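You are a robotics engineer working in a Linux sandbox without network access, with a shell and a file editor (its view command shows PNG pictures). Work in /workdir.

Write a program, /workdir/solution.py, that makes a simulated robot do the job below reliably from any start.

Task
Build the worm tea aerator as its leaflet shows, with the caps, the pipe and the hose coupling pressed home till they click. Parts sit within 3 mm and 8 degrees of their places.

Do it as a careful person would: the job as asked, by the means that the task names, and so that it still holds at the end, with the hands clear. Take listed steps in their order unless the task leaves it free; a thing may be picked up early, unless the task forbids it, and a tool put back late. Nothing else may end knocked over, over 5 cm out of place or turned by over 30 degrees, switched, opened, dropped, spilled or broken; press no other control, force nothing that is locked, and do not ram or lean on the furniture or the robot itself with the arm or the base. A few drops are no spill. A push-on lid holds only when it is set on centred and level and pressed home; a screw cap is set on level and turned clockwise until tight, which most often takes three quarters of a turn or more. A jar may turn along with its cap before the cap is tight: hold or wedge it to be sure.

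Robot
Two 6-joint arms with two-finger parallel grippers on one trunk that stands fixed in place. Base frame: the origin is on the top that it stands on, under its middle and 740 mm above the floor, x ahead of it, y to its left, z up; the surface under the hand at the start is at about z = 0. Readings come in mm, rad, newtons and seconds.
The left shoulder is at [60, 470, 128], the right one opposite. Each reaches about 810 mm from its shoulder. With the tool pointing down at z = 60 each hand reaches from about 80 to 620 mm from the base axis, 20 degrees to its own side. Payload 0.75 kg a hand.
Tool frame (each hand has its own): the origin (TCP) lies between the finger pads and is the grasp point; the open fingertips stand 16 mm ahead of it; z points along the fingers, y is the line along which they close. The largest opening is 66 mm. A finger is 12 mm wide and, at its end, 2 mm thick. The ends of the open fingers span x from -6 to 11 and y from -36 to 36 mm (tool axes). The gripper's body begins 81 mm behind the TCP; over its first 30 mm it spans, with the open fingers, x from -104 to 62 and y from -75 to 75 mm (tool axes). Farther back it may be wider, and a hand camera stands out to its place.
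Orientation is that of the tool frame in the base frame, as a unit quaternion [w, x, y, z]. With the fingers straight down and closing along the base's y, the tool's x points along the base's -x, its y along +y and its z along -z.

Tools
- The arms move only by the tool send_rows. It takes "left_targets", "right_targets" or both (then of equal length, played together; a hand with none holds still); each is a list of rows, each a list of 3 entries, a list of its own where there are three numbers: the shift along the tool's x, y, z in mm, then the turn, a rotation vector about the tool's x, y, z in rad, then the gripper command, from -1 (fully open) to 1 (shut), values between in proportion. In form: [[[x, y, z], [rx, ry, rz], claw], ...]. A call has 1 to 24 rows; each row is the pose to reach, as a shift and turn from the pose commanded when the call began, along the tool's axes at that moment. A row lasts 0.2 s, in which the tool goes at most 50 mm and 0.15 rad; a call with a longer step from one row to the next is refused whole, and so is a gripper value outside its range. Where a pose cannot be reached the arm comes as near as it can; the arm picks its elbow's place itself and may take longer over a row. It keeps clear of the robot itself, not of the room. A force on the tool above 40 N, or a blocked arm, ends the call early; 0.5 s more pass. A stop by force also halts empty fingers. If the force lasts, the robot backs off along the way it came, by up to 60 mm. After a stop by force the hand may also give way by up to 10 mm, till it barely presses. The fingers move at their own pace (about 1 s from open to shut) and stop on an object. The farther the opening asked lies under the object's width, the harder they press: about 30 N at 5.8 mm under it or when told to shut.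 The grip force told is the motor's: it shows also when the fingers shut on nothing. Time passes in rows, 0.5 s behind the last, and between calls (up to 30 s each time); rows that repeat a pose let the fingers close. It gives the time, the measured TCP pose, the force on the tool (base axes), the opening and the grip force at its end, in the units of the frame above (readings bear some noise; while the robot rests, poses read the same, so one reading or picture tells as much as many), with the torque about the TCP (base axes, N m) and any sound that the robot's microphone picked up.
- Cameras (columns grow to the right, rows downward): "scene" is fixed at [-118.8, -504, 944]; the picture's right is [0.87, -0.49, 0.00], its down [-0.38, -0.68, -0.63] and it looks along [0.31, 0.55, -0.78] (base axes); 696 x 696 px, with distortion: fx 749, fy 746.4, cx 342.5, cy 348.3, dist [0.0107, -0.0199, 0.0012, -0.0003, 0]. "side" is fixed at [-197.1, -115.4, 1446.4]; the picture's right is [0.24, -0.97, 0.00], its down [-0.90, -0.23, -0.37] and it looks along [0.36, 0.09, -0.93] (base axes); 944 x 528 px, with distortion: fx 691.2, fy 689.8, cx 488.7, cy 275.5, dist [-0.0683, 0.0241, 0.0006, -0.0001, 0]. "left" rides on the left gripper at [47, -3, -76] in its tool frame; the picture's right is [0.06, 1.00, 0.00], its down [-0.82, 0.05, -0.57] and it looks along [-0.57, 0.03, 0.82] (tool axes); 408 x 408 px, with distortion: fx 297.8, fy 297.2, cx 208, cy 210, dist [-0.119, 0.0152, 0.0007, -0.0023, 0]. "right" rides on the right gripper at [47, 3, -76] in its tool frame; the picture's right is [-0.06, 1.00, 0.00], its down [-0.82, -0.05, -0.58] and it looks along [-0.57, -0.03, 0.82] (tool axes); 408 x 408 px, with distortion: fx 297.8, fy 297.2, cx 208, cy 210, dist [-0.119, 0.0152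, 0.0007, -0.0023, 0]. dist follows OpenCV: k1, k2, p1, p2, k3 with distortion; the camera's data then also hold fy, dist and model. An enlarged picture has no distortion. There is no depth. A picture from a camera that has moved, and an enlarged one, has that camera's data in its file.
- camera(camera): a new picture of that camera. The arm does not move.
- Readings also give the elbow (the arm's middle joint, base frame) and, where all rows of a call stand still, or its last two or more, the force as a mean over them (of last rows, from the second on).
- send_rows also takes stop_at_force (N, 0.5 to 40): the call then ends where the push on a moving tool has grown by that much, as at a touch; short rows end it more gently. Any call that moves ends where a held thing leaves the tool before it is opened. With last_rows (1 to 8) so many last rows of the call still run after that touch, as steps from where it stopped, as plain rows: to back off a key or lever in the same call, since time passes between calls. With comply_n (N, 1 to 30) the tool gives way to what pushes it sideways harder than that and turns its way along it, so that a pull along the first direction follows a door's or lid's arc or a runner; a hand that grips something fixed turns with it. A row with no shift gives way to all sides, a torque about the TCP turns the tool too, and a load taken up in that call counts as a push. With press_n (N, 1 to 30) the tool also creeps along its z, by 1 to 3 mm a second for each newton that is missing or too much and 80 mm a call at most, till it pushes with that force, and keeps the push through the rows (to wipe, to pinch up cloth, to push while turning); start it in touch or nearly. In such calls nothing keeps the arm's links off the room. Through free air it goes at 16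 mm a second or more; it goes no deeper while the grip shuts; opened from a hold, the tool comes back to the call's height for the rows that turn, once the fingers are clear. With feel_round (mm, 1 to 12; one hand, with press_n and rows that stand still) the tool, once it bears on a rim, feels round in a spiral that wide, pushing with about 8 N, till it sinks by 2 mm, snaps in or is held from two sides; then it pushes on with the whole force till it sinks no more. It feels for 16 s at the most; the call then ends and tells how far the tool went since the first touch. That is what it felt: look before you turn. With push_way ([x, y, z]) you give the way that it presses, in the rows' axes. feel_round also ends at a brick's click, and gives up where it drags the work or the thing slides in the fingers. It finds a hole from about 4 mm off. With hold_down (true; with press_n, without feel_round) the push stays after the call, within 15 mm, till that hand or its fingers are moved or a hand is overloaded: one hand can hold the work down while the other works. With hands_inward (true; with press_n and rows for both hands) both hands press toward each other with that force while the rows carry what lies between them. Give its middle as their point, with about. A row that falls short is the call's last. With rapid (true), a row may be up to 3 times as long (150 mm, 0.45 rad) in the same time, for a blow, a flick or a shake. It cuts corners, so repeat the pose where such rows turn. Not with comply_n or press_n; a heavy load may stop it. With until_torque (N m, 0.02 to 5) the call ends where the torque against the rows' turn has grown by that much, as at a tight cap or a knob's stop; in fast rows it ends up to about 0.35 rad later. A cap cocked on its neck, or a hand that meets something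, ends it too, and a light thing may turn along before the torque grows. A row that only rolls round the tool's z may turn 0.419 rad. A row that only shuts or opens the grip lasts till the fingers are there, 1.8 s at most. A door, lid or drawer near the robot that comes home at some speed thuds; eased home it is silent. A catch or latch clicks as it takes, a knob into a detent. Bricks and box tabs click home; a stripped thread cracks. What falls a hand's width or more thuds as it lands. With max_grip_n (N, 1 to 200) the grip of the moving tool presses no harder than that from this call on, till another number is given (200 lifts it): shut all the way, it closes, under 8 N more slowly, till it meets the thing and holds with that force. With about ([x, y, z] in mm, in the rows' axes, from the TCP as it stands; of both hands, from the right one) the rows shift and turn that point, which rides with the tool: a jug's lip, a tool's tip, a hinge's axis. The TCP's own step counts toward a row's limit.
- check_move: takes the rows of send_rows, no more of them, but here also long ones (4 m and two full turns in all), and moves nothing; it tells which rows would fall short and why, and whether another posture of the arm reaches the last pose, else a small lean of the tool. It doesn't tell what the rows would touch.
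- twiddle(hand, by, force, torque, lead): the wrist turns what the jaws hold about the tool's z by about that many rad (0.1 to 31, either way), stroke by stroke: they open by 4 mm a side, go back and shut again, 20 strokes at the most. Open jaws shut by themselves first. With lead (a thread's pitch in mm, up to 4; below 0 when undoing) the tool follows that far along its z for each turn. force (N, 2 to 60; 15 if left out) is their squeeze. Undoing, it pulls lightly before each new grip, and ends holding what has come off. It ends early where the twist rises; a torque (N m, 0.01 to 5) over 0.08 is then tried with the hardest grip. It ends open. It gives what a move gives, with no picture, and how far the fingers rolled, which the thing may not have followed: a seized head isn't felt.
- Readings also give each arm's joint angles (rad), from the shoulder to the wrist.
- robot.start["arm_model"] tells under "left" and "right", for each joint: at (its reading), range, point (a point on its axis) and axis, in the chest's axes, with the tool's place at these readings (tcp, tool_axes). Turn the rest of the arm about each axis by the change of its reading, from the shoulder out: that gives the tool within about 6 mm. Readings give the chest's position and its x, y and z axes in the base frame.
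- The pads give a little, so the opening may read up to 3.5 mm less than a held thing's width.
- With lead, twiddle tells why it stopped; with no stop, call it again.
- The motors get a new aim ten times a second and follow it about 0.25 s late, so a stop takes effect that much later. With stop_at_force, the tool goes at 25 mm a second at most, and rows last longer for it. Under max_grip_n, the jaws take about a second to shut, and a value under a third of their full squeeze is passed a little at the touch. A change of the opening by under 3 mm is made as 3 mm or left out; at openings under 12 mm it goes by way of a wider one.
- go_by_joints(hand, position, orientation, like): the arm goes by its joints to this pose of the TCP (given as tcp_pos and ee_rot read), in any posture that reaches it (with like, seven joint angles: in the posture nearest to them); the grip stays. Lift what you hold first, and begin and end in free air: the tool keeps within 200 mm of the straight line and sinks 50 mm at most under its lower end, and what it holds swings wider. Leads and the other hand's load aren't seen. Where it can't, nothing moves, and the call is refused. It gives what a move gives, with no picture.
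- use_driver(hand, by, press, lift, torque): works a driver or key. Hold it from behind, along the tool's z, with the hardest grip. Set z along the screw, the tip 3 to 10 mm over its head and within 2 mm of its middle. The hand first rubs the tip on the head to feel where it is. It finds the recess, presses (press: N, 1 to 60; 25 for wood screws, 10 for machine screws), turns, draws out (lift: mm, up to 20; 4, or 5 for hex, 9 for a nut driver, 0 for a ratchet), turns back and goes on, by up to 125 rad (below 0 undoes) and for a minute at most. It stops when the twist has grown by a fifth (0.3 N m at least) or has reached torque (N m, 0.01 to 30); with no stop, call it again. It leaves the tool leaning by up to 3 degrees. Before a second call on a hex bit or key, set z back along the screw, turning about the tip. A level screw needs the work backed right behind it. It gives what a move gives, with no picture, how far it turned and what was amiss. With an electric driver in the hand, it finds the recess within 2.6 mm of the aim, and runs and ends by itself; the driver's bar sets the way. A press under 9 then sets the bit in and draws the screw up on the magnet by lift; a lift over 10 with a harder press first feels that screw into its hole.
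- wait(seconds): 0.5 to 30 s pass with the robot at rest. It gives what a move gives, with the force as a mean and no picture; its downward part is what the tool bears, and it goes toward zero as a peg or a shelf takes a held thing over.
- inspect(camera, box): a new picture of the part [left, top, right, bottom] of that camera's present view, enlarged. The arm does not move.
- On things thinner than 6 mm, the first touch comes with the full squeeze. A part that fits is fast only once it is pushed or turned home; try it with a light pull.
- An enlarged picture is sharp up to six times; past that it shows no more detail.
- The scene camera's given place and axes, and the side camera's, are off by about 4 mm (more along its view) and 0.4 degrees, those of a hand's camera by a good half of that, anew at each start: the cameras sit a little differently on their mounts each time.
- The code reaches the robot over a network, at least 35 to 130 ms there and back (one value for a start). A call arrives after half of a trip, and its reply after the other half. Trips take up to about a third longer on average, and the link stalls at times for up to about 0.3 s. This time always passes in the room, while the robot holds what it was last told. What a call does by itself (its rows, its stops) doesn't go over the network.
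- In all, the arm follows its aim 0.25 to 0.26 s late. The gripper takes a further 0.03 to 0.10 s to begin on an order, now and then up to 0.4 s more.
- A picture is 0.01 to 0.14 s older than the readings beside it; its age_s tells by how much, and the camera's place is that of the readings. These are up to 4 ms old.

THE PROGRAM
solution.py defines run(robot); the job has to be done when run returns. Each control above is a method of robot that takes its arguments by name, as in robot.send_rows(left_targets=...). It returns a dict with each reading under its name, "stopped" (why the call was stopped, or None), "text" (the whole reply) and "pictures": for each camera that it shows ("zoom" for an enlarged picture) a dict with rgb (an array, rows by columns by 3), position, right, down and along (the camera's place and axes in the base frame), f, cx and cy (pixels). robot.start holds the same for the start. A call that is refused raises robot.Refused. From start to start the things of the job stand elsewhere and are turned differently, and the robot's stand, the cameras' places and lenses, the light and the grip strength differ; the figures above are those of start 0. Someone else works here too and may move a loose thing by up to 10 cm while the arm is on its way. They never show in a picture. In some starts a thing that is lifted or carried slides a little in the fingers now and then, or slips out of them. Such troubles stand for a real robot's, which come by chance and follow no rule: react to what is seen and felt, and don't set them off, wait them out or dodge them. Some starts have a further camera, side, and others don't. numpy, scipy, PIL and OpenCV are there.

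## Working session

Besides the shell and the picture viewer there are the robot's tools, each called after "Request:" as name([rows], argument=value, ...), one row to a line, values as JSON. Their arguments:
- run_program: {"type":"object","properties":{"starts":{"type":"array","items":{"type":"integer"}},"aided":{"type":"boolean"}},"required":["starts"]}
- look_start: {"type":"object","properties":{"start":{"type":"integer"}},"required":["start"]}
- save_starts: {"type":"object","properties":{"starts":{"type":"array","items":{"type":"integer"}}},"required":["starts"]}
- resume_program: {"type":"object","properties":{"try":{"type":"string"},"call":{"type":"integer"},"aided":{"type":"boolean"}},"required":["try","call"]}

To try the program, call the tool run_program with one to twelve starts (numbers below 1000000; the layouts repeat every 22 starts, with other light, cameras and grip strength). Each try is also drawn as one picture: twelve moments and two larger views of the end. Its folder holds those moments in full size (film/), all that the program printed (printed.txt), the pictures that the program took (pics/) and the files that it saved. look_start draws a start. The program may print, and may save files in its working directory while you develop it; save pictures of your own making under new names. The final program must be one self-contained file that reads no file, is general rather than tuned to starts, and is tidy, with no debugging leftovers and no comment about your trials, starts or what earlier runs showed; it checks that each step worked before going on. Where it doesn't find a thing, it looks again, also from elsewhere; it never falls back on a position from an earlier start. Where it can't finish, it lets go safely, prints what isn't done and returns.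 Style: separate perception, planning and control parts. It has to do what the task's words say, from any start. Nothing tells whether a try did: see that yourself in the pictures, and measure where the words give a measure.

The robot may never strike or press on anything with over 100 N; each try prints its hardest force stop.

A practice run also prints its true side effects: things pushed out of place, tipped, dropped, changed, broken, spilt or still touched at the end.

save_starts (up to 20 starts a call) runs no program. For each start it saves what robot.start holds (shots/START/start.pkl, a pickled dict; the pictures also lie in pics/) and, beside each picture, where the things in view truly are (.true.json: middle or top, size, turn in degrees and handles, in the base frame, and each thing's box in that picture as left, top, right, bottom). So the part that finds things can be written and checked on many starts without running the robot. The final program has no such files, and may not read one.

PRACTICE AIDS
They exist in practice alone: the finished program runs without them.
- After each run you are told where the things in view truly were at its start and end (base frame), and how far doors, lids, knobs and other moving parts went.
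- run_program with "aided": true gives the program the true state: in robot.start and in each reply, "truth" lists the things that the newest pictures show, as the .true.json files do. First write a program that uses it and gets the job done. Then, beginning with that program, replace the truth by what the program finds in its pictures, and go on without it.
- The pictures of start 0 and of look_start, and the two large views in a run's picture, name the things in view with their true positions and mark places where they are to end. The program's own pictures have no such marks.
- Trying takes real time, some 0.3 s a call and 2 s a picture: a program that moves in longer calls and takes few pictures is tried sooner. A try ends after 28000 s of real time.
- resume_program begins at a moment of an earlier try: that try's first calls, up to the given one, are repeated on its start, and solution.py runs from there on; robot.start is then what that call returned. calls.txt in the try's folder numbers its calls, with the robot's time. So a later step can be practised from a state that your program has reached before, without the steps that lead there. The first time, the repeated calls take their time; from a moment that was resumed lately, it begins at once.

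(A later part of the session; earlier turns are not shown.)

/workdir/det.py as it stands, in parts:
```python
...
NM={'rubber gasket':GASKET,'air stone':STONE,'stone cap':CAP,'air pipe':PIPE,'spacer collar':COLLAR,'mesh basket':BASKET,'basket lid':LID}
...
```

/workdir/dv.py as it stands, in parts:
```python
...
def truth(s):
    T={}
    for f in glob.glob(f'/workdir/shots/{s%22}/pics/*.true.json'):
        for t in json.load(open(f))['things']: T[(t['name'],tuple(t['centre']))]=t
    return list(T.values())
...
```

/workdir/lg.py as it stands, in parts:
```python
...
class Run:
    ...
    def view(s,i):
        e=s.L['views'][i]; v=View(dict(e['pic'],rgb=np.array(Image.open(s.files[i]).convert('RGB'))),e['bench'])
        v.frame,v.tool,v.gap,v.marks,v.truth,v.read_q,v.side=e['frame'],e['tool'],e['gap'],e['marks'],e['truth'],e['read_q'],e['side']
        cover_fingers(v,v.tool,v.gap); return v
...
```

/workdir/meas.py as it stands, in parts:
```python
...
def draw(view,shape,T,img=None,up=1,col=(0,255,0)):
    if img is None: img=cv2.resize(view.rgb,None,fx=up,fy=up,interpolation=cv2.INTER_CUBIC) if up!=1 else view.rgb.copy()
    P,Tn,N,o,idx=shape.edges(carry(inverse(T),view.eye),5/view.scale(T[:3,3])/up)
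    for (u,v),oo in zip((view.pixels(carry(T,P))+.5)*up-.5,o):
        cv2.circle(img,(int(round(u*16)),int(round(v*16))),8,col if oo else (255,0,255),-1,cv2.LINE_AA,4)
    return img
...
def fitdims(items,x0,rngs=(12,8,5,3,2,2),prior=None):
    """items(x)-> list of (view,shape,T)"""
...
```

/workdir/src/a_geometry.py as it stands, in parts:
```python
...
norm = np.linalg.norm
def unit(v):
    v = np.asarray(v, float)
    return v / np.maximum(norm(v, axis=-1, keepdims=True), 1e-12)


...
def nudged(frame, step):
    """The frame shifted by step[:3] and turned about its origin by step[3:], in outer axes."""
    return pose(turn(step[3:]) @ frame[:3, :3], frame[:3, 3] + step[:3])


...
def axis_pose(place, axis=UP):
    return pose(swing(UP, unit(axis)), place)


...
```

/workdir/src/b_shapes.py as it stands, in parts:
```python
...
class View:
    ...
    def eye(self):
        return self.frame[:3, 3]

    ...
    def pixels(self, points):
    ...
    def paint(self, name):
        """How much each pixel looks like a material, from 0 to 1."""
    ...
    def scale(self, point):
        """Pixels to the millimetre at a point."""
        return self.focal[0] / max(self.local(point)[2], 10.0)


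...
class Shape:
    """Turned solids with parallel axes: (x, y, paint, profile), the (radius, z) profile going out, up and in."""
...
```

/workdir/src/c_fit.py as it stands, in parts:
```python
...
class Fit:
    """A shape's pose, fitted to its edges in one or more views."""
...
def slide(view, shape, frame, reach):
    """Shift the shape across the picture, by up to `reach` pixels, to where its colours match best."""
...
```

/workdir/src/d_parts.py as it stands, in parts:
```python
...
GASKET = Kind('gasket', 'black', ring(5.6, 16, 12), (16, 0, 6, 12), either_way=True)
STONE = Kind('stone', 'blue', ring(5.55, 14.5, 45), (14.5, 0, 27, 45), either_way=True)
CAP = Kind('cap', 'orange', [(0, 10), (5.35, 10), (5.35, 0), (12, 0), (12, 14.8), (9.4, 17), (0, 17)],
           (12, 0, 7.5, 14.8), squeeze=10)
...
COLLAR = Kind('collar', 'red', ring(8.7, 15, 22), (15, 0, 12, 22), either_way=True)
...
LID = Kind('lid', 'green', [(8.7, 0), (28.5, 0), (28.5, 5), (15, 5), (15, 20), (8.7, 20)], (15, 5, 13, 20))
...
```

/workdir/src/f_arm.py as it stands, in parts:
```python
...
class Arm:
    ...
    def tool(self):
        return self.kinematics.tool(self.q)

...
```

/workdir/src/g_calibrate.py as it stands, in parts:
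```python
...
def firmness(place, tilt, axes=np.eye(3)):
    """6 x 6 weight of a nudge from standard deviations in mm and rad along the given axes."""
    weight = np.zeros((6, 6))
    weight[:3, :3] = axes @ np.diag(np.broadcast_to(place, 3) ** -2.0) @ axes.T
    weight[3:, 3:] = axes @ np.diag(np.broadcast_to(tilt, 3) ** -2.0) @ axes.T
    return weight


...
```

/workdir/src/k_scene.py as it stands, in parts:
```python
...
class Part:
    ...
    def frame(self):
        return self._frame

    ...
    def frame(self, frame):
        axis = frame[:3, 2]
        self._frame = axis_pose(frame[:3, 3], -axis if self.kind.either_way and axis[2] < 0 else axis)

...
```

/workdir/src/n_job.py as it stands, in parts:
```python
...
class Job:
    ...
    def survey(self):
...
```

View /workdir/tmp/m.png

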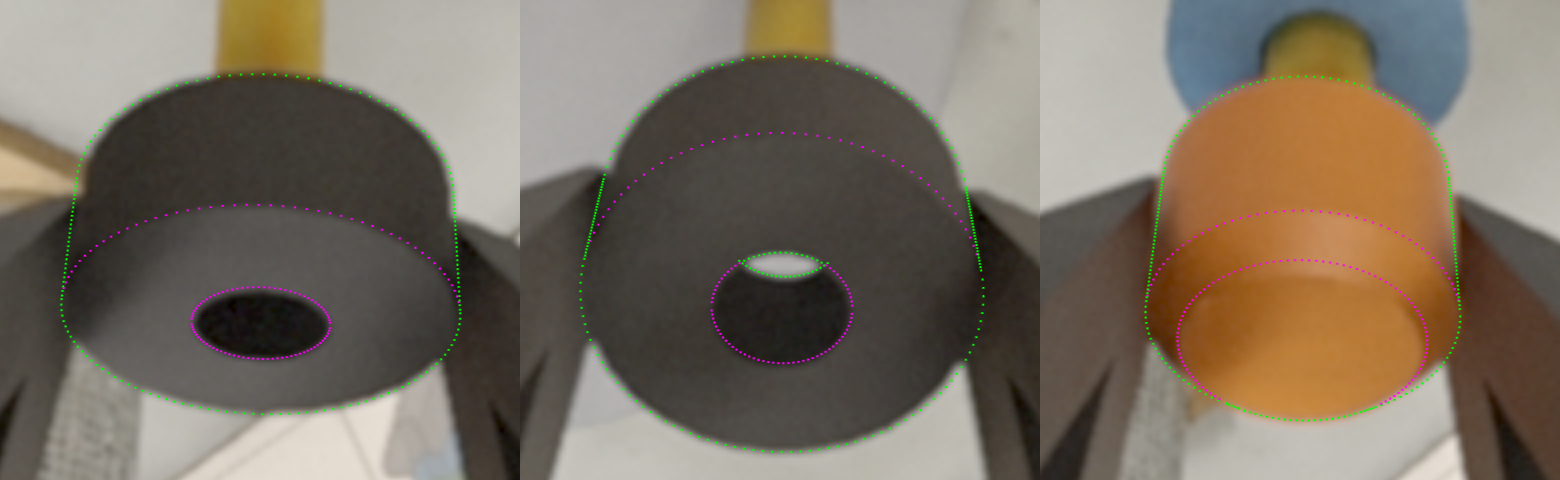

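```bash
cd /workdir && cat > bias1.py <<'E'
from det import *
import c_fit
def lin(v,g):
    v=copy.copy(v); t=(v.rgb*(135/v.bench_colour)).astype(np.float32)
    v.paints=dict(v.paints); [v.paint(n) for n in('black','blue','orange','red','green')]
    v.tone=cv2.GaussianBlur(135*(t/135)**g,(0,0),0.8); return v
R={}
for s in map(int,sys.argv[1:]):
    V,arms,base=survey(RUNS[s]); T={tuple(t['centre']):t for t in truth(s)}
    for v in V:
        if v.tag=='survey': full=v
        if isinstance(v.tag,tuple) and v.tag[0] in NM and NM[v.tag[0]] in(GASKET,STONE,CAP,COLLAR,LID) and T[v.tag[1]]['tilt']==0:
            k=NM[v.tag[0]]; c=np.array(v.tag[1]); c[2]=round((c[2]-k.half)/9)*9+k.half
            f=Fit([v],k.shape,slide(v,k.shape,axis_pose(c),70),spans=(20,14,10,6,4,2.5,2),belief=(axis_pose(c),firmness(20,.01)))
            if f.score<.7: continue
            row=[]
            for g in(1,2.2):
                d=[norm(Fit([lin(w,g)],k.shape,f.frame,(3,2.5,2,2),(f.frame,firmness(30,.01))).frame[:3,3]-v.eye) for w in(v,full)]
                row+=[(d[1]/d[0]-1)*k.radius*full.scale(c),(d[0]/((v.eye[2]-c[2])/-unit(f.frame[:3,3]-v.eye)[2])-1)*100]
            R.setdefault((k.name,s),[]).append(row)
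for k in sorted(R): print(k,len(R[k]),'gamma1: px bias, zoom depth %% | linear',np.median(R[k],axis=0))
E
python3 bias1.py 0 1 3 > tmp/o1 & python3 bias1.py 7 13 15 > tmp/o2; wait; sort tmp/o1 tmp/o2
```

```text
('cap', 0) 3 gamma1: px bias, zoom depth %% | linear [0.12 0.65 0.33 0.39]
('cap', 1) 5 gamma1: px bias, zoom depth %% | linear [0.09 0.78 0.4  0.51]
('cap', 13) 4 gamma1: px bias, zoom depth %% | linear [0.08 0.91 0.32 0.61]
('cap', 15) 5 gamma1: px bias, zoom depth %% | linear [0.19 0.63 0.18 0.25]
('cap', 3) 4 gamma1: px bias, zoom depth %% | linear [0.11 0.81 0.3  0.59]
('cap', 7) 4 gamma1: px bias, zoom depth %% | linear [0.11 0.55 0.28 0.33]
('collar', 0) 2 gamma1: px bias, zoom depth %% | linear [0.16 0.13 0.06 0.01]
('collar', 15) 1 gamma1: px bias, zoom depth %% | linear [0.17 0.23 0.2  0.31]
('collar', 7) 2 gamma1: px bias, zoom depth %% | linear [ 0.13 -0.16  0.18 -0.22]
('gasket', 0) 4 gamma1: px bias, zoom depth %% | linear [ 0.27  0.13 -0.06 -0.33]
('gasket', 1) 3 gamma1: px bias, zoom depth %% | linear [ 0.13 -0.23  0.01 -0.33]
('gasket', 13) 4 gamma1: px bias, zoom depth %% | linear [ 0.19  0.53 -0.01  0.24]
('gasket', 15) 3 gamma1: px bias, zoom depth %% | linear [ 0.15 -0.17  0.02 -0.43]
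('gasket', 3) 4 gamma1: px bias, zoom depth %% | linear [ 0.16 -0.09 -0.01 -0.33]
('gasket', 7) 3 gamma1: px bias, zoom depth %% | linear [ 0.13 -0.1  -0.05 -0.33]
('lid', 13) 2 gamma1: px bias, zoom depth %% | linear [ 0.06  0.04 -0.22 -0.03]
('lid', 15) 2 gamma1: px bias, zoom depth %% | linear [ 0.03 -0.13 -0.08 -0.17]
('stone', 0) 4 gamma1: px bias, zoom depth %% | linear [ 0.16 -0.37  0.08 -0.54]
('stone', 1) 3 gamma1: px bias, zoom depth %% | linear [ 0.04 -0.29  0.01 -0.26]
('stone', 13) 3 gamma1: px bias, zoom depth %% | linear [ 0.12  0.1   0.05 -0.05]
('stone', 15) 2 gamma1: px bias, zoom depth %% | linear [ 0.12 -0.47  0.04 -0.64]
('stone', 3) 3 gamma1: px bias, zoom depth %% | linear [ 0.11 -0.16  0.09 -0.21]
('stone', 7) 3 gamma1: px bias, zoom depth %% | linear [ 0.11 -0.33  0.02 -0.37]
```

```bash
cd /workdir && cat > capfit.py <<'E'
from lg import *
items=[]
for r in('009_start4','009_start0'):
    R=Run(r)
    for i,e in enumerate(R.L['views']):
        for m in e['marks']:
            if m[0]=='held cap': items.append((R.view(i),m[1]))
items=items[::2]; print(len(items))
def shape(p): return Shape((0,0,'orange',np.array([(0,0),(12,0),(12,p[0]),(p[1],p[2]),(0,p[2])])-[0,8.5]))
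def it(x):
    S=shape(x); return [(v,S,nudged(T,np.r_[v.tool[:3,:3]@x[3+4*i:6+4*i],v.tool[:3,1]*x[6+4*i]/50])) for i,(v,T) in enumerate(items)]
for v,T in items: v.tone=cv2.GaussianBlur(v.rgb.astype(np.float32),(0,0),1.0)
x,r=fitdims(it,np.r_[15.3,9.4,17,np.zeros(4*len(items))],rngs=(4,3,2,2),prior=np.r_[0,0,0,np.ones(4*len(items))*.1]); print(x[:3],r); print(x[3:].reshape(-1,4))
out=[]
for v,S,T in it(x)[:4]:
    c=v.pixels(T[:3,3]).astype(int); up=4; g=v.rgb.astype(float); v.rgb=np.clip((g-40)*1.8,0,255).astype(np.uint8)
    im=draw(v,S,T,None,up); out.append(im[(c[1]-52)*up:(c[1]+48)*up,(c[0]-48)*up:(c[0]+48)*up])
Image.fromarray(np.hstack(out)).save('tmp/m.png')
E
python3 capfit.py
```

```text
6
[13.74  9.06 16.88] 0.13727271424045873
[[ 0.42 -0.08 -1.49  1.78]
 [ 0.7  -0.04 -1.93 -1.57]
 [ 0.77 -0.03 -2.06 -1.79]
 [ 0.41 -0.11 -1.39  1.84]
 [ 0.58 -0.08 -1.73 -1.51]
 [ 0.66 -0.06 -1.87 -1.79]]
```

View /workdir/tmp/m.png

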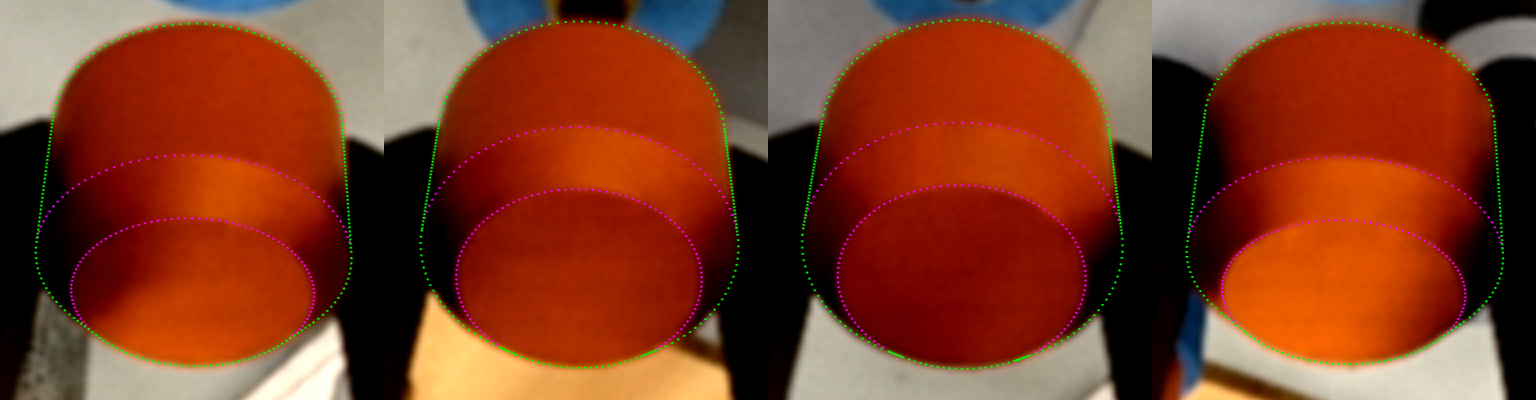

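```bash
cd /workdir && wc -l src/*.py && cat build.py && ls
```

```text
   163 src/a_geometry.py
   194 src/b_shapes.py
   129 src/c_fit.py
    90 src/d_parts.py
    22 src/devtrace.py
   100 src/e_gripper.py
   237 src/f_arm.py
    94 src/g_calibrate.py
    68 src/h_route.py
   161 src/i_furniture.py
   113 src/j_spot.py
   215 src/k_scene.py
   217 src/l_grasp.py
   183 src/m_hand.py
   133 src/n_job.py
  2119 total
"""build.py [final]: concatenates src/?_*.py into solution.py"""
import sys,glob,re
final='final' in sys.argv
out=[]
for f in sorted(glob.glob('/workdir/src/?_*.py')):
    L=[l for l in open(f).read().split('\n') if not (l.endswith('# DEV') and (final or l.startswith('from ')))]
    out.append('\n'.join(L).strip('\n'))
s='\n\n\n'.join(out)+'\n'
if not final: s="import os\nfor _v in ('OMP_NUM_THREADS','OPENBLAS_NUM_THREADS'): os.environ[_v]='1'\n"+open('/workdir/src/devtrace.py').read()+'\n'+s
open('/workdir/solution.py','w').write(s); compile(s,'solution.py','exec'); print(len(s.split('\n')),'lines')
bias1.py
body.py
build.py
cal1.py
cal2.py
cal3.py
cal4.py
capfit.py
det.py
dv.py
fing.py
lg.py
meas.py
mont.py
pics
plan1.py
plot.py
prof.py
prof2.py
prof3.py
runs
shots
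solution.py
src
srv.py
srv2.py
srv3.py
srv4.py
srv5.py
srv6.py
start0
tmp
```

```bash
cd /workdir && cat src/a_geometry.py src/b_shapes.py src/c_fit.py
```

```text
import copy
import itertools
import math

import cv2
import numpy as np
from scipy.spatial.transform import Rotation

# ======================================================================================
# Geometry: millimetres and radians; a pose is a 4 x 4 matrix
# ======================================================================================

EX, EY, UP = np.eye(3)
DEG = math.pi / 180
norm = np.linalg.norm


def unit(v):
    v = np.asarray(v, float)
    return v / np.maximum(norm(v, axis=-1, keepdims=True), 1e-12)


def turn(vector):
    """Rotation matrix of a rotation vector."""
    return cv2.Rodrigues(np.asarray(vector, float))[0]


def turn_vector(matrix):
    return Rotation.from_matrix(matrix[:3, :3]).as_rotvec()


def pose(rotation=None, place=(0, 0, 0)):
    result = np.eye(4)
    if rotation is not None:
        result[:3, :3] = rotation
    result[:3, 3] = place
    return result


def inverse(frame):
    return pose(frame[:3, :3].T, -frame[:3, :3].T @ frame[:3, 3])


def carry(frame, points):
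    return np.asarray(points, float) @ frame[:3, :3].T + frame[:3, 3]


def shifted(frame, shift):
    return pose(frame[:3, :3], frame[:3, 3] + shift)


def nudged(frame, step):
    """The frame shifted by step[:3] and turned about its origin by step[3:], in outer axes."""
    return pose(turn(step[3:]) @ frame[:3, :3], frame[:3, 3] + step[:3])


def difference(frame, start):
    """The step that nudges start into frame."""
    return np.r_[frame[:3, 3] - start[:3, 3], turn_vector(frame[:3, :3] @ start[:3, :3].T)]


def swing(a, b):
    """Shortest rotation that takes the direction a to the direction b."""
    axis = np.cross(a, b)
    if norm(axis) < 1e-9:
        axis = np.cross(a, EX if abs(a[0]) < 0.9 else EY)
    return turn(unit(axis) * angle_between(a, b))


def angle_between(a, b):
    return math.atan2(norm(np.cross(a, b)), np.dot(a, b))


def axis_pose(place, axis=UP):
    return pose(swing(UP, unit(axis)), place)


def framed(place, axis, toward):
    """Pose with z along the axis and x as near to `toward` as may be."""
    side = unit(np.cross(axis, toward))
    return pose(np.c_[np.cross(side, axis), side, axis], place)


def level(heading):
    return np.array([math.cos(heading), math.sin(heading), 0.0])


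def wrap(angle):
    return (angle + math.pi) % (2 * math.pi) - math.pi


def tool_axes(heading, lean):
    """Tool pointing down, then leaning its fingers out along the heading (camera side low)."""
    return turn(UP * heading) @ turn(-EY * lean) @ np.diag([-1.0, 1.0, -1.0])


class Kinematics:
    """One arm: waist, shoulder, elbow and a three-axis wrist. Angles have the same sense for both arms."""

    def __init__(self, model, chest):
        used = [0, 1, 3, 4, 5, 6]
        point, axis = np.array(model['point']), np.array(model['axis'])
        tcp, at = np.array(model['tcp']), np.array(model['at'])
        self.sense = np.ones(6)
        self.sense[0] = np.sign(axis[0][2])
        self.sense[3] = np.sign(axis[4] @ (point[5] - point[3]))
        self.sense[5] = np.sign(axis[6] @ (tcp - point[5]))
        self.limits = np.sort(np.array(model['range'])[used] * self.sense[:, None], axis=1)
        self.shoulder = point[1] + chest
        upper = point[3] - point[1]
        self.upper, self.fore, self.hand = norm(upper), norm(point[5] - point[3]), norm(tcp - point[5])
        self.bend = math.atan2(upper @ level(at[0] * self.sense[0]), upper[2]) - at[1]
        self.used = used

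    def from_readings(self, angles):
        return np.array(angles)[self.used] * self.sense

    def chain(self, q):
        """Tool pose, and a point and the axis of each joint."""
        waist = turn(UP * q[0])
        side = waist[:, 1]
        elbow = self.shoulder + waist @ [math.sin(q[1] + self.bend), 0, math.cos(q[1] + self.bend)] * self.upper
        fore = waist @ turn(EY * (q[1] + q[2] - math.pi / 2))
        wrist = elbow + fore[:, 0] * self.fore
        hand = fore @ turn(EX * q[3]) @ turn(EY * q[4])
        rolled = hand @ turn(EX * q[5])
        tool = pose(np.c_[-rolled[:, 2], rolled[:, 1], rolled[:, 0]], wrist + hand[:, 0] * self.hand)
        points = np.array([self.shoulder, self.shoulder, elbow, wrist, wrist, wrist])
        return tool, points, np.array([UP, side, side, fore[:, 0], hand[:, 1], hand[:, 0]])

    def tool(self, q):
        return self.chain(q)[0]

    def shoulder_and_elbow(self, reach):
        """Elbow-up angles that put the wrist at `reach` from the shoulder."""
        span = norm(reach)
        inner = math.acos((self.upper ** 2 + self.fore ** 2 - span ** 2) / (2 * self.upper * self.fore))
        lift = math.acos((self.upper ** 2 + span ** 2 - self.fore ** 2) / (2 * self.upper * span))
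        return math.acos(reach[2] / span) - lift - self.bend, math.pi - inner + self.bend

    def posture(self, tool, margin=0.06, spare=8.0, bent=0.25):
        """Joint angles for a tool pose, clear of the joints' ends, full stretch and a straight wrist; or None."""
        reach = tool[:3, 3] - tool[:3, 2] * self.hand - self.shoulder
        if not 60 < norm(reach) < self.upper + self.fore - spare:
            return None
        waist = math.atan2(reach[1], reach[0])
        shoulder, elbow = self.shoulder_and_elbow(reach)
        fore = turn(UP * waist) @ turn(EY * (shoulder + elbow - math.pi / 2))
        m = fore.T @ np.c_[tool[:3, 2], tool[:3, 1], -tool[:3, 0]]
        pitch = math.acos(min(1.0, max(-1.0, m[0, 0])))
        q = np.array([waist, shoulder, elbow, math.atan2(m[1, 0], -m[2, 0]), pitch, math.atan2(m[0, 1], m[0, 2])])
        inside = np.all(q > self.limits[:, 0] + margin) and np.all(q < self.limits[:, 1] - margin)
        return q if inside and pitch > bent else None

    def raised(self, q, height):
        """The posture with the wrist higher up; the tool keeps its axes as far as the joints allow."""
        tool, points, _ = self.chain(q)
        reach = points[3] + UP * height - self.shoulder
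        reach *= min(1.0, (self.upper + self.fore - 15) / norm(reach))
        same = self.posture(shifted(tool, self.shoulder + reach - points[3]))
        if same is not None and np.abs(same - q)[3:].max() < 1.0:
            return same
        return np.r_[q[0], self.shoulder_and_elbow(reach), q[3:]]
from a_geometry import *  # DEV


def ramp(value, zero, one):
    return np.clip((value - zero) / (one - zero), 0, 1)


# Materials by log(red / green), log(blue / green) and brightness.
PAINTS = {
    'blue': lambda a, b, v: ramp(b - a, 0.2, 0.42) * ramp(a, 0, -0.15),
    'green': lambda a, b, v: ramp(a, -0.1, -0.25) * ramp(b, -0.05, -0.17),
    'orange': lambda a, b, v: ramp(a + 0.08 * b, 0.27, 0.37) * ramp(b + 0.55 * a, 0.05, -0.05),
    'red': lambda a, b, v: ramp(a, 0.3, 0.5) * ramp(b + 0.6 * a, -0.08, 0.08),
    'brass': lambda a, b, v: ramp(b + 1.2 * a, -0.15, -0.35) * ramp(a, 0.02, 0.1) * ramp(a + 0.1 * b, 0.6, 0.45),
    'black': lambda a, b, v: ramp(v, 105, 75) * ramp(np.hypot(a - 0.08, b + 0.05), 0.45, 0.25),
    'grey': lambda a, b, v: ramp(np.hypot(a, b), 0.3, 0.15) * ramp(v, 30, 50),
    'white': lambda a, b, v: ramp(np.hypot(a, b), 0.45, 0.28) * ramp(v, 50, 75),
    'steel': lambda a, b, v: ramp(np.hypot(a - 0.12, (b + 0.2) * 0.6), 0.42, 0.3),
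    'wood': lambda a, b, v: ramp(np.hypot(a - 0.23, (b + 0.38) * 0.6), 0.2, 0.12) * ramp(v, 45, 70),
}


def usual_grey(rgb):
    """The colour that most greyish pixels have: the bench top's, as this camera renders it."""
    pixels = rgb[::4, ::4].reshape(-1, 3).astype(float)
    grey = pixels[(np.ptp(np.log(pixels + 4), axis=1) < 0.3) & (pixels.max(1) > 70)]
    return np.median(grey, axis=0) if len(grey) > 50 else np.array([138.0, 132.0, 121.0])


class View:
    """One picture, balanced on the bench's grey, with its lens; `frame` is the camera's pose (right, down, along)."""

    def __init__(self, picture, bench_colour=None):
        self.rgb = np.asarray(picture['rgb'])
        self.height, self.width = self.rgb.shape[:2]
        self.focal = np.array([picture['f'], picture.get('fy') or picture['f']], float)
        self.centre = np.array([picture['cx'], picture['cy']], float)
        dist = picture.get('dist')
        self.dist = np.zeros(5) if dist is None else np.array(dist, float)
        u, _, vt = np.linalg.svd(np.c_[picture['right'], picture['down'], picture['along']])
        self.told = pose(u @ vt, picture['position'])
        self.frame = self.told
        self.bench_colour = usual_grey(self.rgb) if bench_colour is None else bench_colour
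        self.covered = np.zeros((self.height, self.width), np.float32)
        self.develop()

    def develop(self):
        self.tone = cv2.GaussianBlur((self.rgb * (135 / self.bench_colour)).astype(np.float32), (0, 0), 0.8)
        self.paints = {}

    @property
    def eye(self):
        return self.frame[:3, 3]

    def reduced(self, factor):
        """The same view with fewer pixels."""
        if factor > 0.8:
            return self
        small = copy.copy(self)
        small.width, small.height = int(self.width * factor), int(self.height * factor)
        small.rgb, small.covered = (cv2.resize(image, (small.width, small.height), interpolation=cv2.INTER_AREA)
                                    for image in (self.rgb, self.covered))
        factor = np.array([small.width / self.width, small.height / self.height])
        small.focal, small.centre = self.focal * factor, (self.centre + 0.5) * factor - 0.5
        small.develop()
        return small

    def local(self, points):
        return (np.asarray(points, float) - self.eye) @ self.frame[:3, :3]

    def pixels(self, points):
        local = self.local(points)
        flat = np.clip(local[..., :2] / np.maximum(local[..., 2:], 1.0), -1.2, 1.2)
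        x, y = flat[..., 0], flat[..., 1]
        k1, k2, p1, p2, k3 = self.dist
        r2 = x * x + y * y
        gain = 1 + r2 * (k1 + r2 * (k2 + r2 * k3))
        bent = np.stack([x * gain + 2 * p1 * x * y + p2 * (r2 + 2 * x * x),
                         y * gain + p1 * (r2 + 2 * y * y) + 2 * p2 * x * y], -1)
        return bent * self.focal + self.centre

    def rays(self, pixels):
        flat = (np.asarray(pixels, float).reshape(-1, 1, 2) - self.centre) / self.focal
        flat = cv2.undistortPoints(flat, np.eye(3), self.dist).reshape(-1, 2)
        return unit(np.c_[flat, np.ones(len(flat))]) @ self.frame[:3, :3].T

    def at_height(self, pixels, z):
        rays = self.rays(pixels)
        return self.eye + rays * ((z - self.eye[2]) / np.minimum(rays[:, 2:], -1e-3))

    def shows(self, points, border=2.0):
        px = self.pixels(points)
        return ((self.local(points)[..., 2] > 10) & (px[..., 0] > border) & (px[..., 1] > border)
                & (px[..., 0] < self.width - 1 - border) & (px[..., 1] < self.height - 1 - border))

    def paint(self, name):
        """How much each pixel looks like a material, from 0 to 1."""
        if name == 'mesh' and name not in self.paints:
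            self.paints[name] = self.mesh()
        if name not in self.paints:
            logs = np.log(self.tone + 4)
            warm, cool = logs[..., 0] - logs[..., 1], logs[..., 2] - logs[..., 1]
            self.paints[name] = PAINTS[name](warm, cool, self.tone.max(2)).astype(np.float32)
        return self.paints[name]

    def mesh(self):
        """How much each pixel looks like fine, colourless wire mesh."""
        grey = np.log(self.rgb.astype(np.float32).mean(2) + 15)
        detail = np.abs(cv2.GaussianBlur(grey, (0, 0), 0.6) - cv2.GaussianBlur(grey, (0, 0), 1.6))
        detail = cv2.medianBlur(np.clip(detail * 4000, 0, 255).astype(np.uint8), 11)
        usual = np.percentile(detail[::4, ::4], 20)
        return ramp(detail - usual, 20, 50).astype(np.float32) * ramp(cv2.blur(self.paint('steel'), (9, 9)), 0.4, 0.8)

    def scale(self, point):
        """Pixels to the millimetre at a point."""
        return self.focal[0] / max(self.local(point)[2], 10.0)


def sample(image, pixels):
    pixels = np.asarray(pixels, np.float32)
    return cv2.remap(image, pixels[..., 0], pixels[..., 1], cv2.INTER_LINEAR, borderMode=cv2.BORDER_REPLICATE)


class Shape:
    """Turned solids with parallel axes: (x, y, paint, profile), the (radius, z) profile going out, up and in."""

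    def __init__(self, *solids):
        self.solids = [(x, y, np.array(profile, float)) for x, y, _, profile in solids]
        self.paints = [solid[2] for solid in solids]
        rings, walls, tubes = [], [], []
        for index, (x, y, profile) in enumerate(self.solids):
            ahead = np.roll(profile, -1, 0) - profile
            normals = unit(np.c_[ahead[:, 1], -ahead[:, 0]])
            for i, (r, z) in enumerate(profile):
                before, after = normals[i - 1], normals[i]
                if r > 0:
                    rings.append([x, y, r, z, *before, *after, before[0] * after[1] - before[1] * after[0], index])
                if after[0] > 0.3 and ahead[i, 1] > 1.2:
                    walls.append([x, y, r, z, *(profile[i] + ahead[i]), *after, index])
            heights = np.unique(profile[:, 1])
            for low, high in zip(heights, heights[1:]):
                spans = [(a, b) for a, b in zip(profile, np.roll(profile, -1, 0))
                         if min(a[1], b[1]) <= low and max(a[1], b[1]) >= high]
                radii = sorted(sorted(np.interp([low, high], *np.array(sorted([a, b], key=lambda p: p[1])).T[::-1]))
                               for a, b in spans)
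                tubes += [[x, y, inner[1], outer[0], low, high] for inner, outer in zip(radii[::2], radii[1::2])]
        self.rings, self.walls, self.tubes = np.array(rings), np.array(walls), np.array(tubes)

    def blocks(self, points, eye, slack=0.15):
        """Which points does the shape hide from the eye? Both are given in the shape's frame."""
        x, y, inner, outer, low, high = self.tubes.T
        way = unit(eye - points)
        length = norm(eye - points, axis=1)[:, None]
        climb = np.where(np.abs(way[:, 2:]) < 1e-9, 1e-9, way[:, 2:])
        t0, t1 = (low - points[:, 2:]) / climb, (high - points[:, 2:]) / climb
        start, end = np.maximum(np.minimum(t0, t1), 0), np.minimum(np.maximum(t0, t1), length)
        dx, dy = points[:, :1] - x, points[:, 1:2] - y
        a = np.maximum(way[:, :1] ** 2 + way[:, 1:2] ** 2, 1e-12)
        middle = -(dx * way[:, :1] + dy * way[:, 1:2]) / a
        miss = dx * dx + dy * dy - middle * middle * a

        def within(radius):
            half = np.sqrt(np.maximum(radius ** 2 - miss, 0) / a)
            return np.maximum(np.minimum(end, middle + half) - np.maximum(start, middle - half), 0)
        return (within(outer - slack) - within(np.where(inner > 0, inner + slack, 0))).sum(1) > 0.4

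    def edges(self, eye, spacing):
        """Visible edge points, their tangents and outward normals, whether they border the background, and their solid."""
        counts = np.clip((2 * math.pi * self.rings[:, 2] / spacing).astype(int), 10, 120)
        ring = np.repeat(self.rings, counts, 0)
        angle = np.concatenate([np.arange(n) * 2 * math.pi / n for n in counts])
        radial = np.c_[np.cos(angle), np.sin(angle), np.zeros(len(angle))]
        points = ring[:, [0, 1, 3]] + radial * ring[:, 2:3]
        first, second = radial * ring[:, 4:5] + UP * ring[:, 5:6], radial * ring[:, 6:7] + UP * ring[:, 7:8]
        sight = unit(eye - points)
        facing = np.c_[(first * sight).sum(1), (second * sight).sum(1)]
        outline = (facing.min(1) < 0) & (ring[:, 8] > 0)
        keep = outline & (facing.max(1) > 0) | (facing.min(1) > 0.05) & (np.abs(ring[:, 8]) > 0.55)
        found = [np.c_[points, np.cross(UP, radial), unit(first + second), outline, ring[:, 9]][keep]]
        for x, y, r0, z0, r1, z1, nr, nz, index in self.walls:
            cosine = (r0 - nz * (eye[2] - z0) / nr) / max(math.hypot(eye[0] - x, eye[1] - y), 1e-6)
            if abs(cosine) < 0.98:
                count = min(max(int((z1 - z0) / spacing), 1), 60)
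                share = (np.arange(count)[:, None] + 0.5) / count
                for side in (-1, 1):
                    out = level(math.atan2(eye[1] - y, eye[0] - x) + side * math.acos(cosine))
                    along = out * (r1 - r0) + UP * (z1 - z0)
                    rest = np.r_[unit(along), out * nr + UP * nz, 1, index]
                    found.append(np.c_[np.array([x, y, z0]) + out * r0 + share * along, np.tile(rest, (count, 1))])
        found = np.concatenate(found)
        found = found[~self.blocks(found[:, :3] + found[:, 6:9] * 0.1, eye)]
        beside = found[:, :3] + found[:, 6:9] * 0.4
        outline = (found[:, 9] > 0) & ~self.blocks(beside, 2 * beside - eye)
        return found[:, :3], found[:, 3:6], found[:, 6:9], outline, found[:, 10].astype(int)
from b_shapes import *  # DEV

NEUTRAL = {'grey', 'white', 'steel'}


class Edges:
    """A shape's edges in a view, each matched to the best colour step across it within `span` pixels."""

    def __init__(self, view, shape, frame, span, others=(), spacing=4.0):
        eye = carry(inverse(frame), view.eye)
        points, tangents, normals, outline, solid = shape.edges(eye, spacing / view.scale(frame[:3, 3]))
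        world = carry(frame, points)
        px = view.pixels(world)
        keep = view.shows(world, 3)
        if keep.any():
            keep &= sample(view.covered, px[None])[0] < 0.5
        for other, place in others:
            back = inverse(place)
            keep &= ~other.blocks(carry(back, world), carry(back, view.eye), slack=-0.6)
        self.view, self.count = view, int(keep.sum())
        self.points, self.outline, self.solid, px = points[keep], outline[keep], solid[keep], px[keep]
        if not self.count:
            return
        world = world[keep]
        along = unit(view.pixels(world + 0.1 * tangents[keep] @ frame[:3, :3].T) - px)
        across = np.c_[along[:, 1], -along[:, 0]]
        outward = view.pixels(world + 0.1 * normals[keep] @ frame[:3, :3].T) - px
        self.across = across * np.where((across * outward).sum(1) < 0, -1, 1)[:, None]
        step = max(0.5, span / 12)
        gap = math.ceil(2.5 / step)
        offsets = np.arange(-math.ceil(span / step) - gap, math.ceil(span / step) + gap + 1) * step
        line = px[:, None] + self.across[:, None] * offsets[:, None]
        tone = sum(sample(view.tone, line + along[:, None] * k) for k in (-1.5, 0, 1.5)) / 3
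        half = math.ceil(1 / step)
        change = norm(np.roll(tone, -half, 1) - np.roll(tone, half, 1), axis=2)[:, gap:-gap]
        contrast = change / (tone.mean(2)[:, gap:-gap] + 40)
        merit = contrast / (contrast + 0.08)
        self.bare = np.zeros(self.count, bool)
        for name in set(shape.paints):
            rows = np.array([paint == name for paint in shape.paints])[self.solid]
            if rows.any():
                paint = sample(view.paint(name), line[rows])
                inside, outside = paint[:, :-2 * gap], paint[:, 2 * gap:]
                fits = np.where(self.outline[rows, None], (0.1 + 0.9 * inside) * (1 - 0.85 * outside),
                                0.1 + 0.5 * np.maximum(inside, outside))
                merit[rows] *= 0.15 + 0.6 * inside if name in NEUTRAL else fits
        merit *= sample(view.covered, line)[:, gap:-gap] < 0.5
        offsets = offsets[gap:-gap]
        peak = (change[:, 1:-1] >= change[:, :-2]) & (change[:, 1:-1] > change[:, 2:])
        best = np.argmax(peak * merit[:, 1:-1] * np.exp(-(offsets[1:-1] / span) ** 2), 1) + 1
        row = np.arange(self.count)
        a, b, c = change[row, best - 1], change[row, best], change[row, best + 1]
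        self.offset = offsets[best] + step * np.clip(0.5 * (a - c) / np.minimum(a - 2 * b + c, -1e-6), -1, 1)
        self.merit = merit[row, best] * peak[row, best - 1]
        self.found = px + self.across * self.offset[:, None]

    def equations(self, frame, tolerance):
        """Weighted normal equations for a nudge of the frame."""
        view = self.view
        world = carry(frame, self.points)
        miss = ((self.found - view.pixels(world)) * self.across).sum(1)
        local = view.local(world)
        pull = self.across * view.focal / local[:, 2:]
        pull = np.c_[pull, -(pull * local[:, :2]).sum(1) / local[:, 2]] @ view.frame[:3, :3].T
        slopes = np.c_[pull, np.cross(world - frame[:3, 3], pull)]
        weight = self.merit ** 2 / (1 + (miss / tolerance) ** 2) ** 2
        return slopes.T @ (slopes * weight[:, None]), slopes.T @ (miss * weight)

    def support(self, tolerance=1.2):
        return np.minimum(self.merit / 0.35, 1) * np.exp(-(self.offset / tolerance) ** 2)


class Fit:
    """A shape's pose, fitted to its edges in one or more views."""

    def __init__(self, views, shape, frame, spans=(10, 6, 4, 2.5, 2), belief=None, others=()):
        """`belief` is what is known beforehand: a pose and the 6 x 6 weight of a nudge from it."""
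        centre, firmness = belief or (frame, np.diag([1 / 30 ** 2] * 3 + [1 / 0.5 ** 2] * 3))
        self.weight = np.zeros((6, 6))
        for span in spans:
            matches = [Edges(view, shape, frame, span, others) for view in views]
            for tolerance in (span, span / 1.6, span / 2.5):
                parts = [m.equations(frame, tolerance) for m in matches if m.count]
                trust = 4 / span ** 2
                self.weight = trust * sum((p[0] for p in parts), np.zeros((6, 6)))
                pull = trust * sum((p[1] for p in parts), np.zeros(6)) + firmness @ difference(centre, frame)
                frame = nudged(frame, np.linalg.solve(self.weight + firmness, pull))
        self.frame, self.seen_from = frame, views[0].frame
        self.matches = [m for m in (Edges(view, shape, frame, 2.5, others) for view in views) if m.count]
        self.count = sum(m.count for m in self.matches)
        self.support = sum(m.support().sum() for m in self.matches)
        self.score = self.support / (self.count + 3)


def silhouette(view, shape, frame, solids=None):
    """Mask of the pixels that the shape's solids cover, holes included."""
    mask = np.zeros((view.height, view.width), np.uint8)
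    angle = np.linspace(0, 2 * math.pi, 24, endpoint=False)
    circle = np.c_[np.cos(angle), np.sin(angle), np.zeros(24)]
    for index, (x, y, profile) in enumerate(shape.solids):
        if solids is None or index in solids:
            rings = carry(frame, np.array([x, y, 0]) + circle * profile[:, None, :1] + UP * profile[:, None, 1:])
            if view.local(rings)[..., 2].min() > 5:
                px = (view.pixels(rings) * 8).round().astype(np.int32)
                for i in range(len(px)):
                    cv2.fillConvexPoly(mask, cv2.convexHull(np.r_[px[i - 1], px[i]]), 1, cv2.LINE_8, 3)
    return mask


def slide(view, shape, frame, reach):
    """Shift the shape across the picture, by up to `reach` pixels, to where its colours match best."""
    total = np.zeros((2 * reach + 1, 2 * reach + 1), np.float32)
    whole = silhouette(view, shape, frame, [i for i, paint in enumerate(shape.paints) if paint not in NEUTRAL])
    for name in set(shape.paints) - NEUTRAL:
        mask = silhouette(view, shape, frame, [i for i, paint in enumerate(shape.paints) if paint == name])
        rim = cv2.dilate(mask, np.ones((9, 9), np.uint8)) > whole
        if mask.any():
            template = (mask - 0.6 * rim * mask.sum() / max(rim.sum(), 1)).astype(np.float32)
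            paint = view.paint(name) * (1 - view.covered)
            total += cv2.matchTemplate(np.pad(paint, reach), template, cv2.TM_CCORR)
    offsets = np.arange(-reach, reach + 1) / reach
    total *= np.exp(-0.3 * (offsets[:, None] ** 2 + offsets ** 2))
    if total.max() <= 0:
        return frame
    row, column = np.unravel_index(np.argmax(total), total.shape)
    middle = view.pixels(frame[:3, 3]) if view.shows(frame[:3, 3]) else np.array([view.width, view.height]) / 2
    before, after = view.rays([middle, middle + [column - reach, row - reach]])
    rotation = swing(before, after)
    return pose(rotation, view.eye - rotation @ view.eye) @ frame
```

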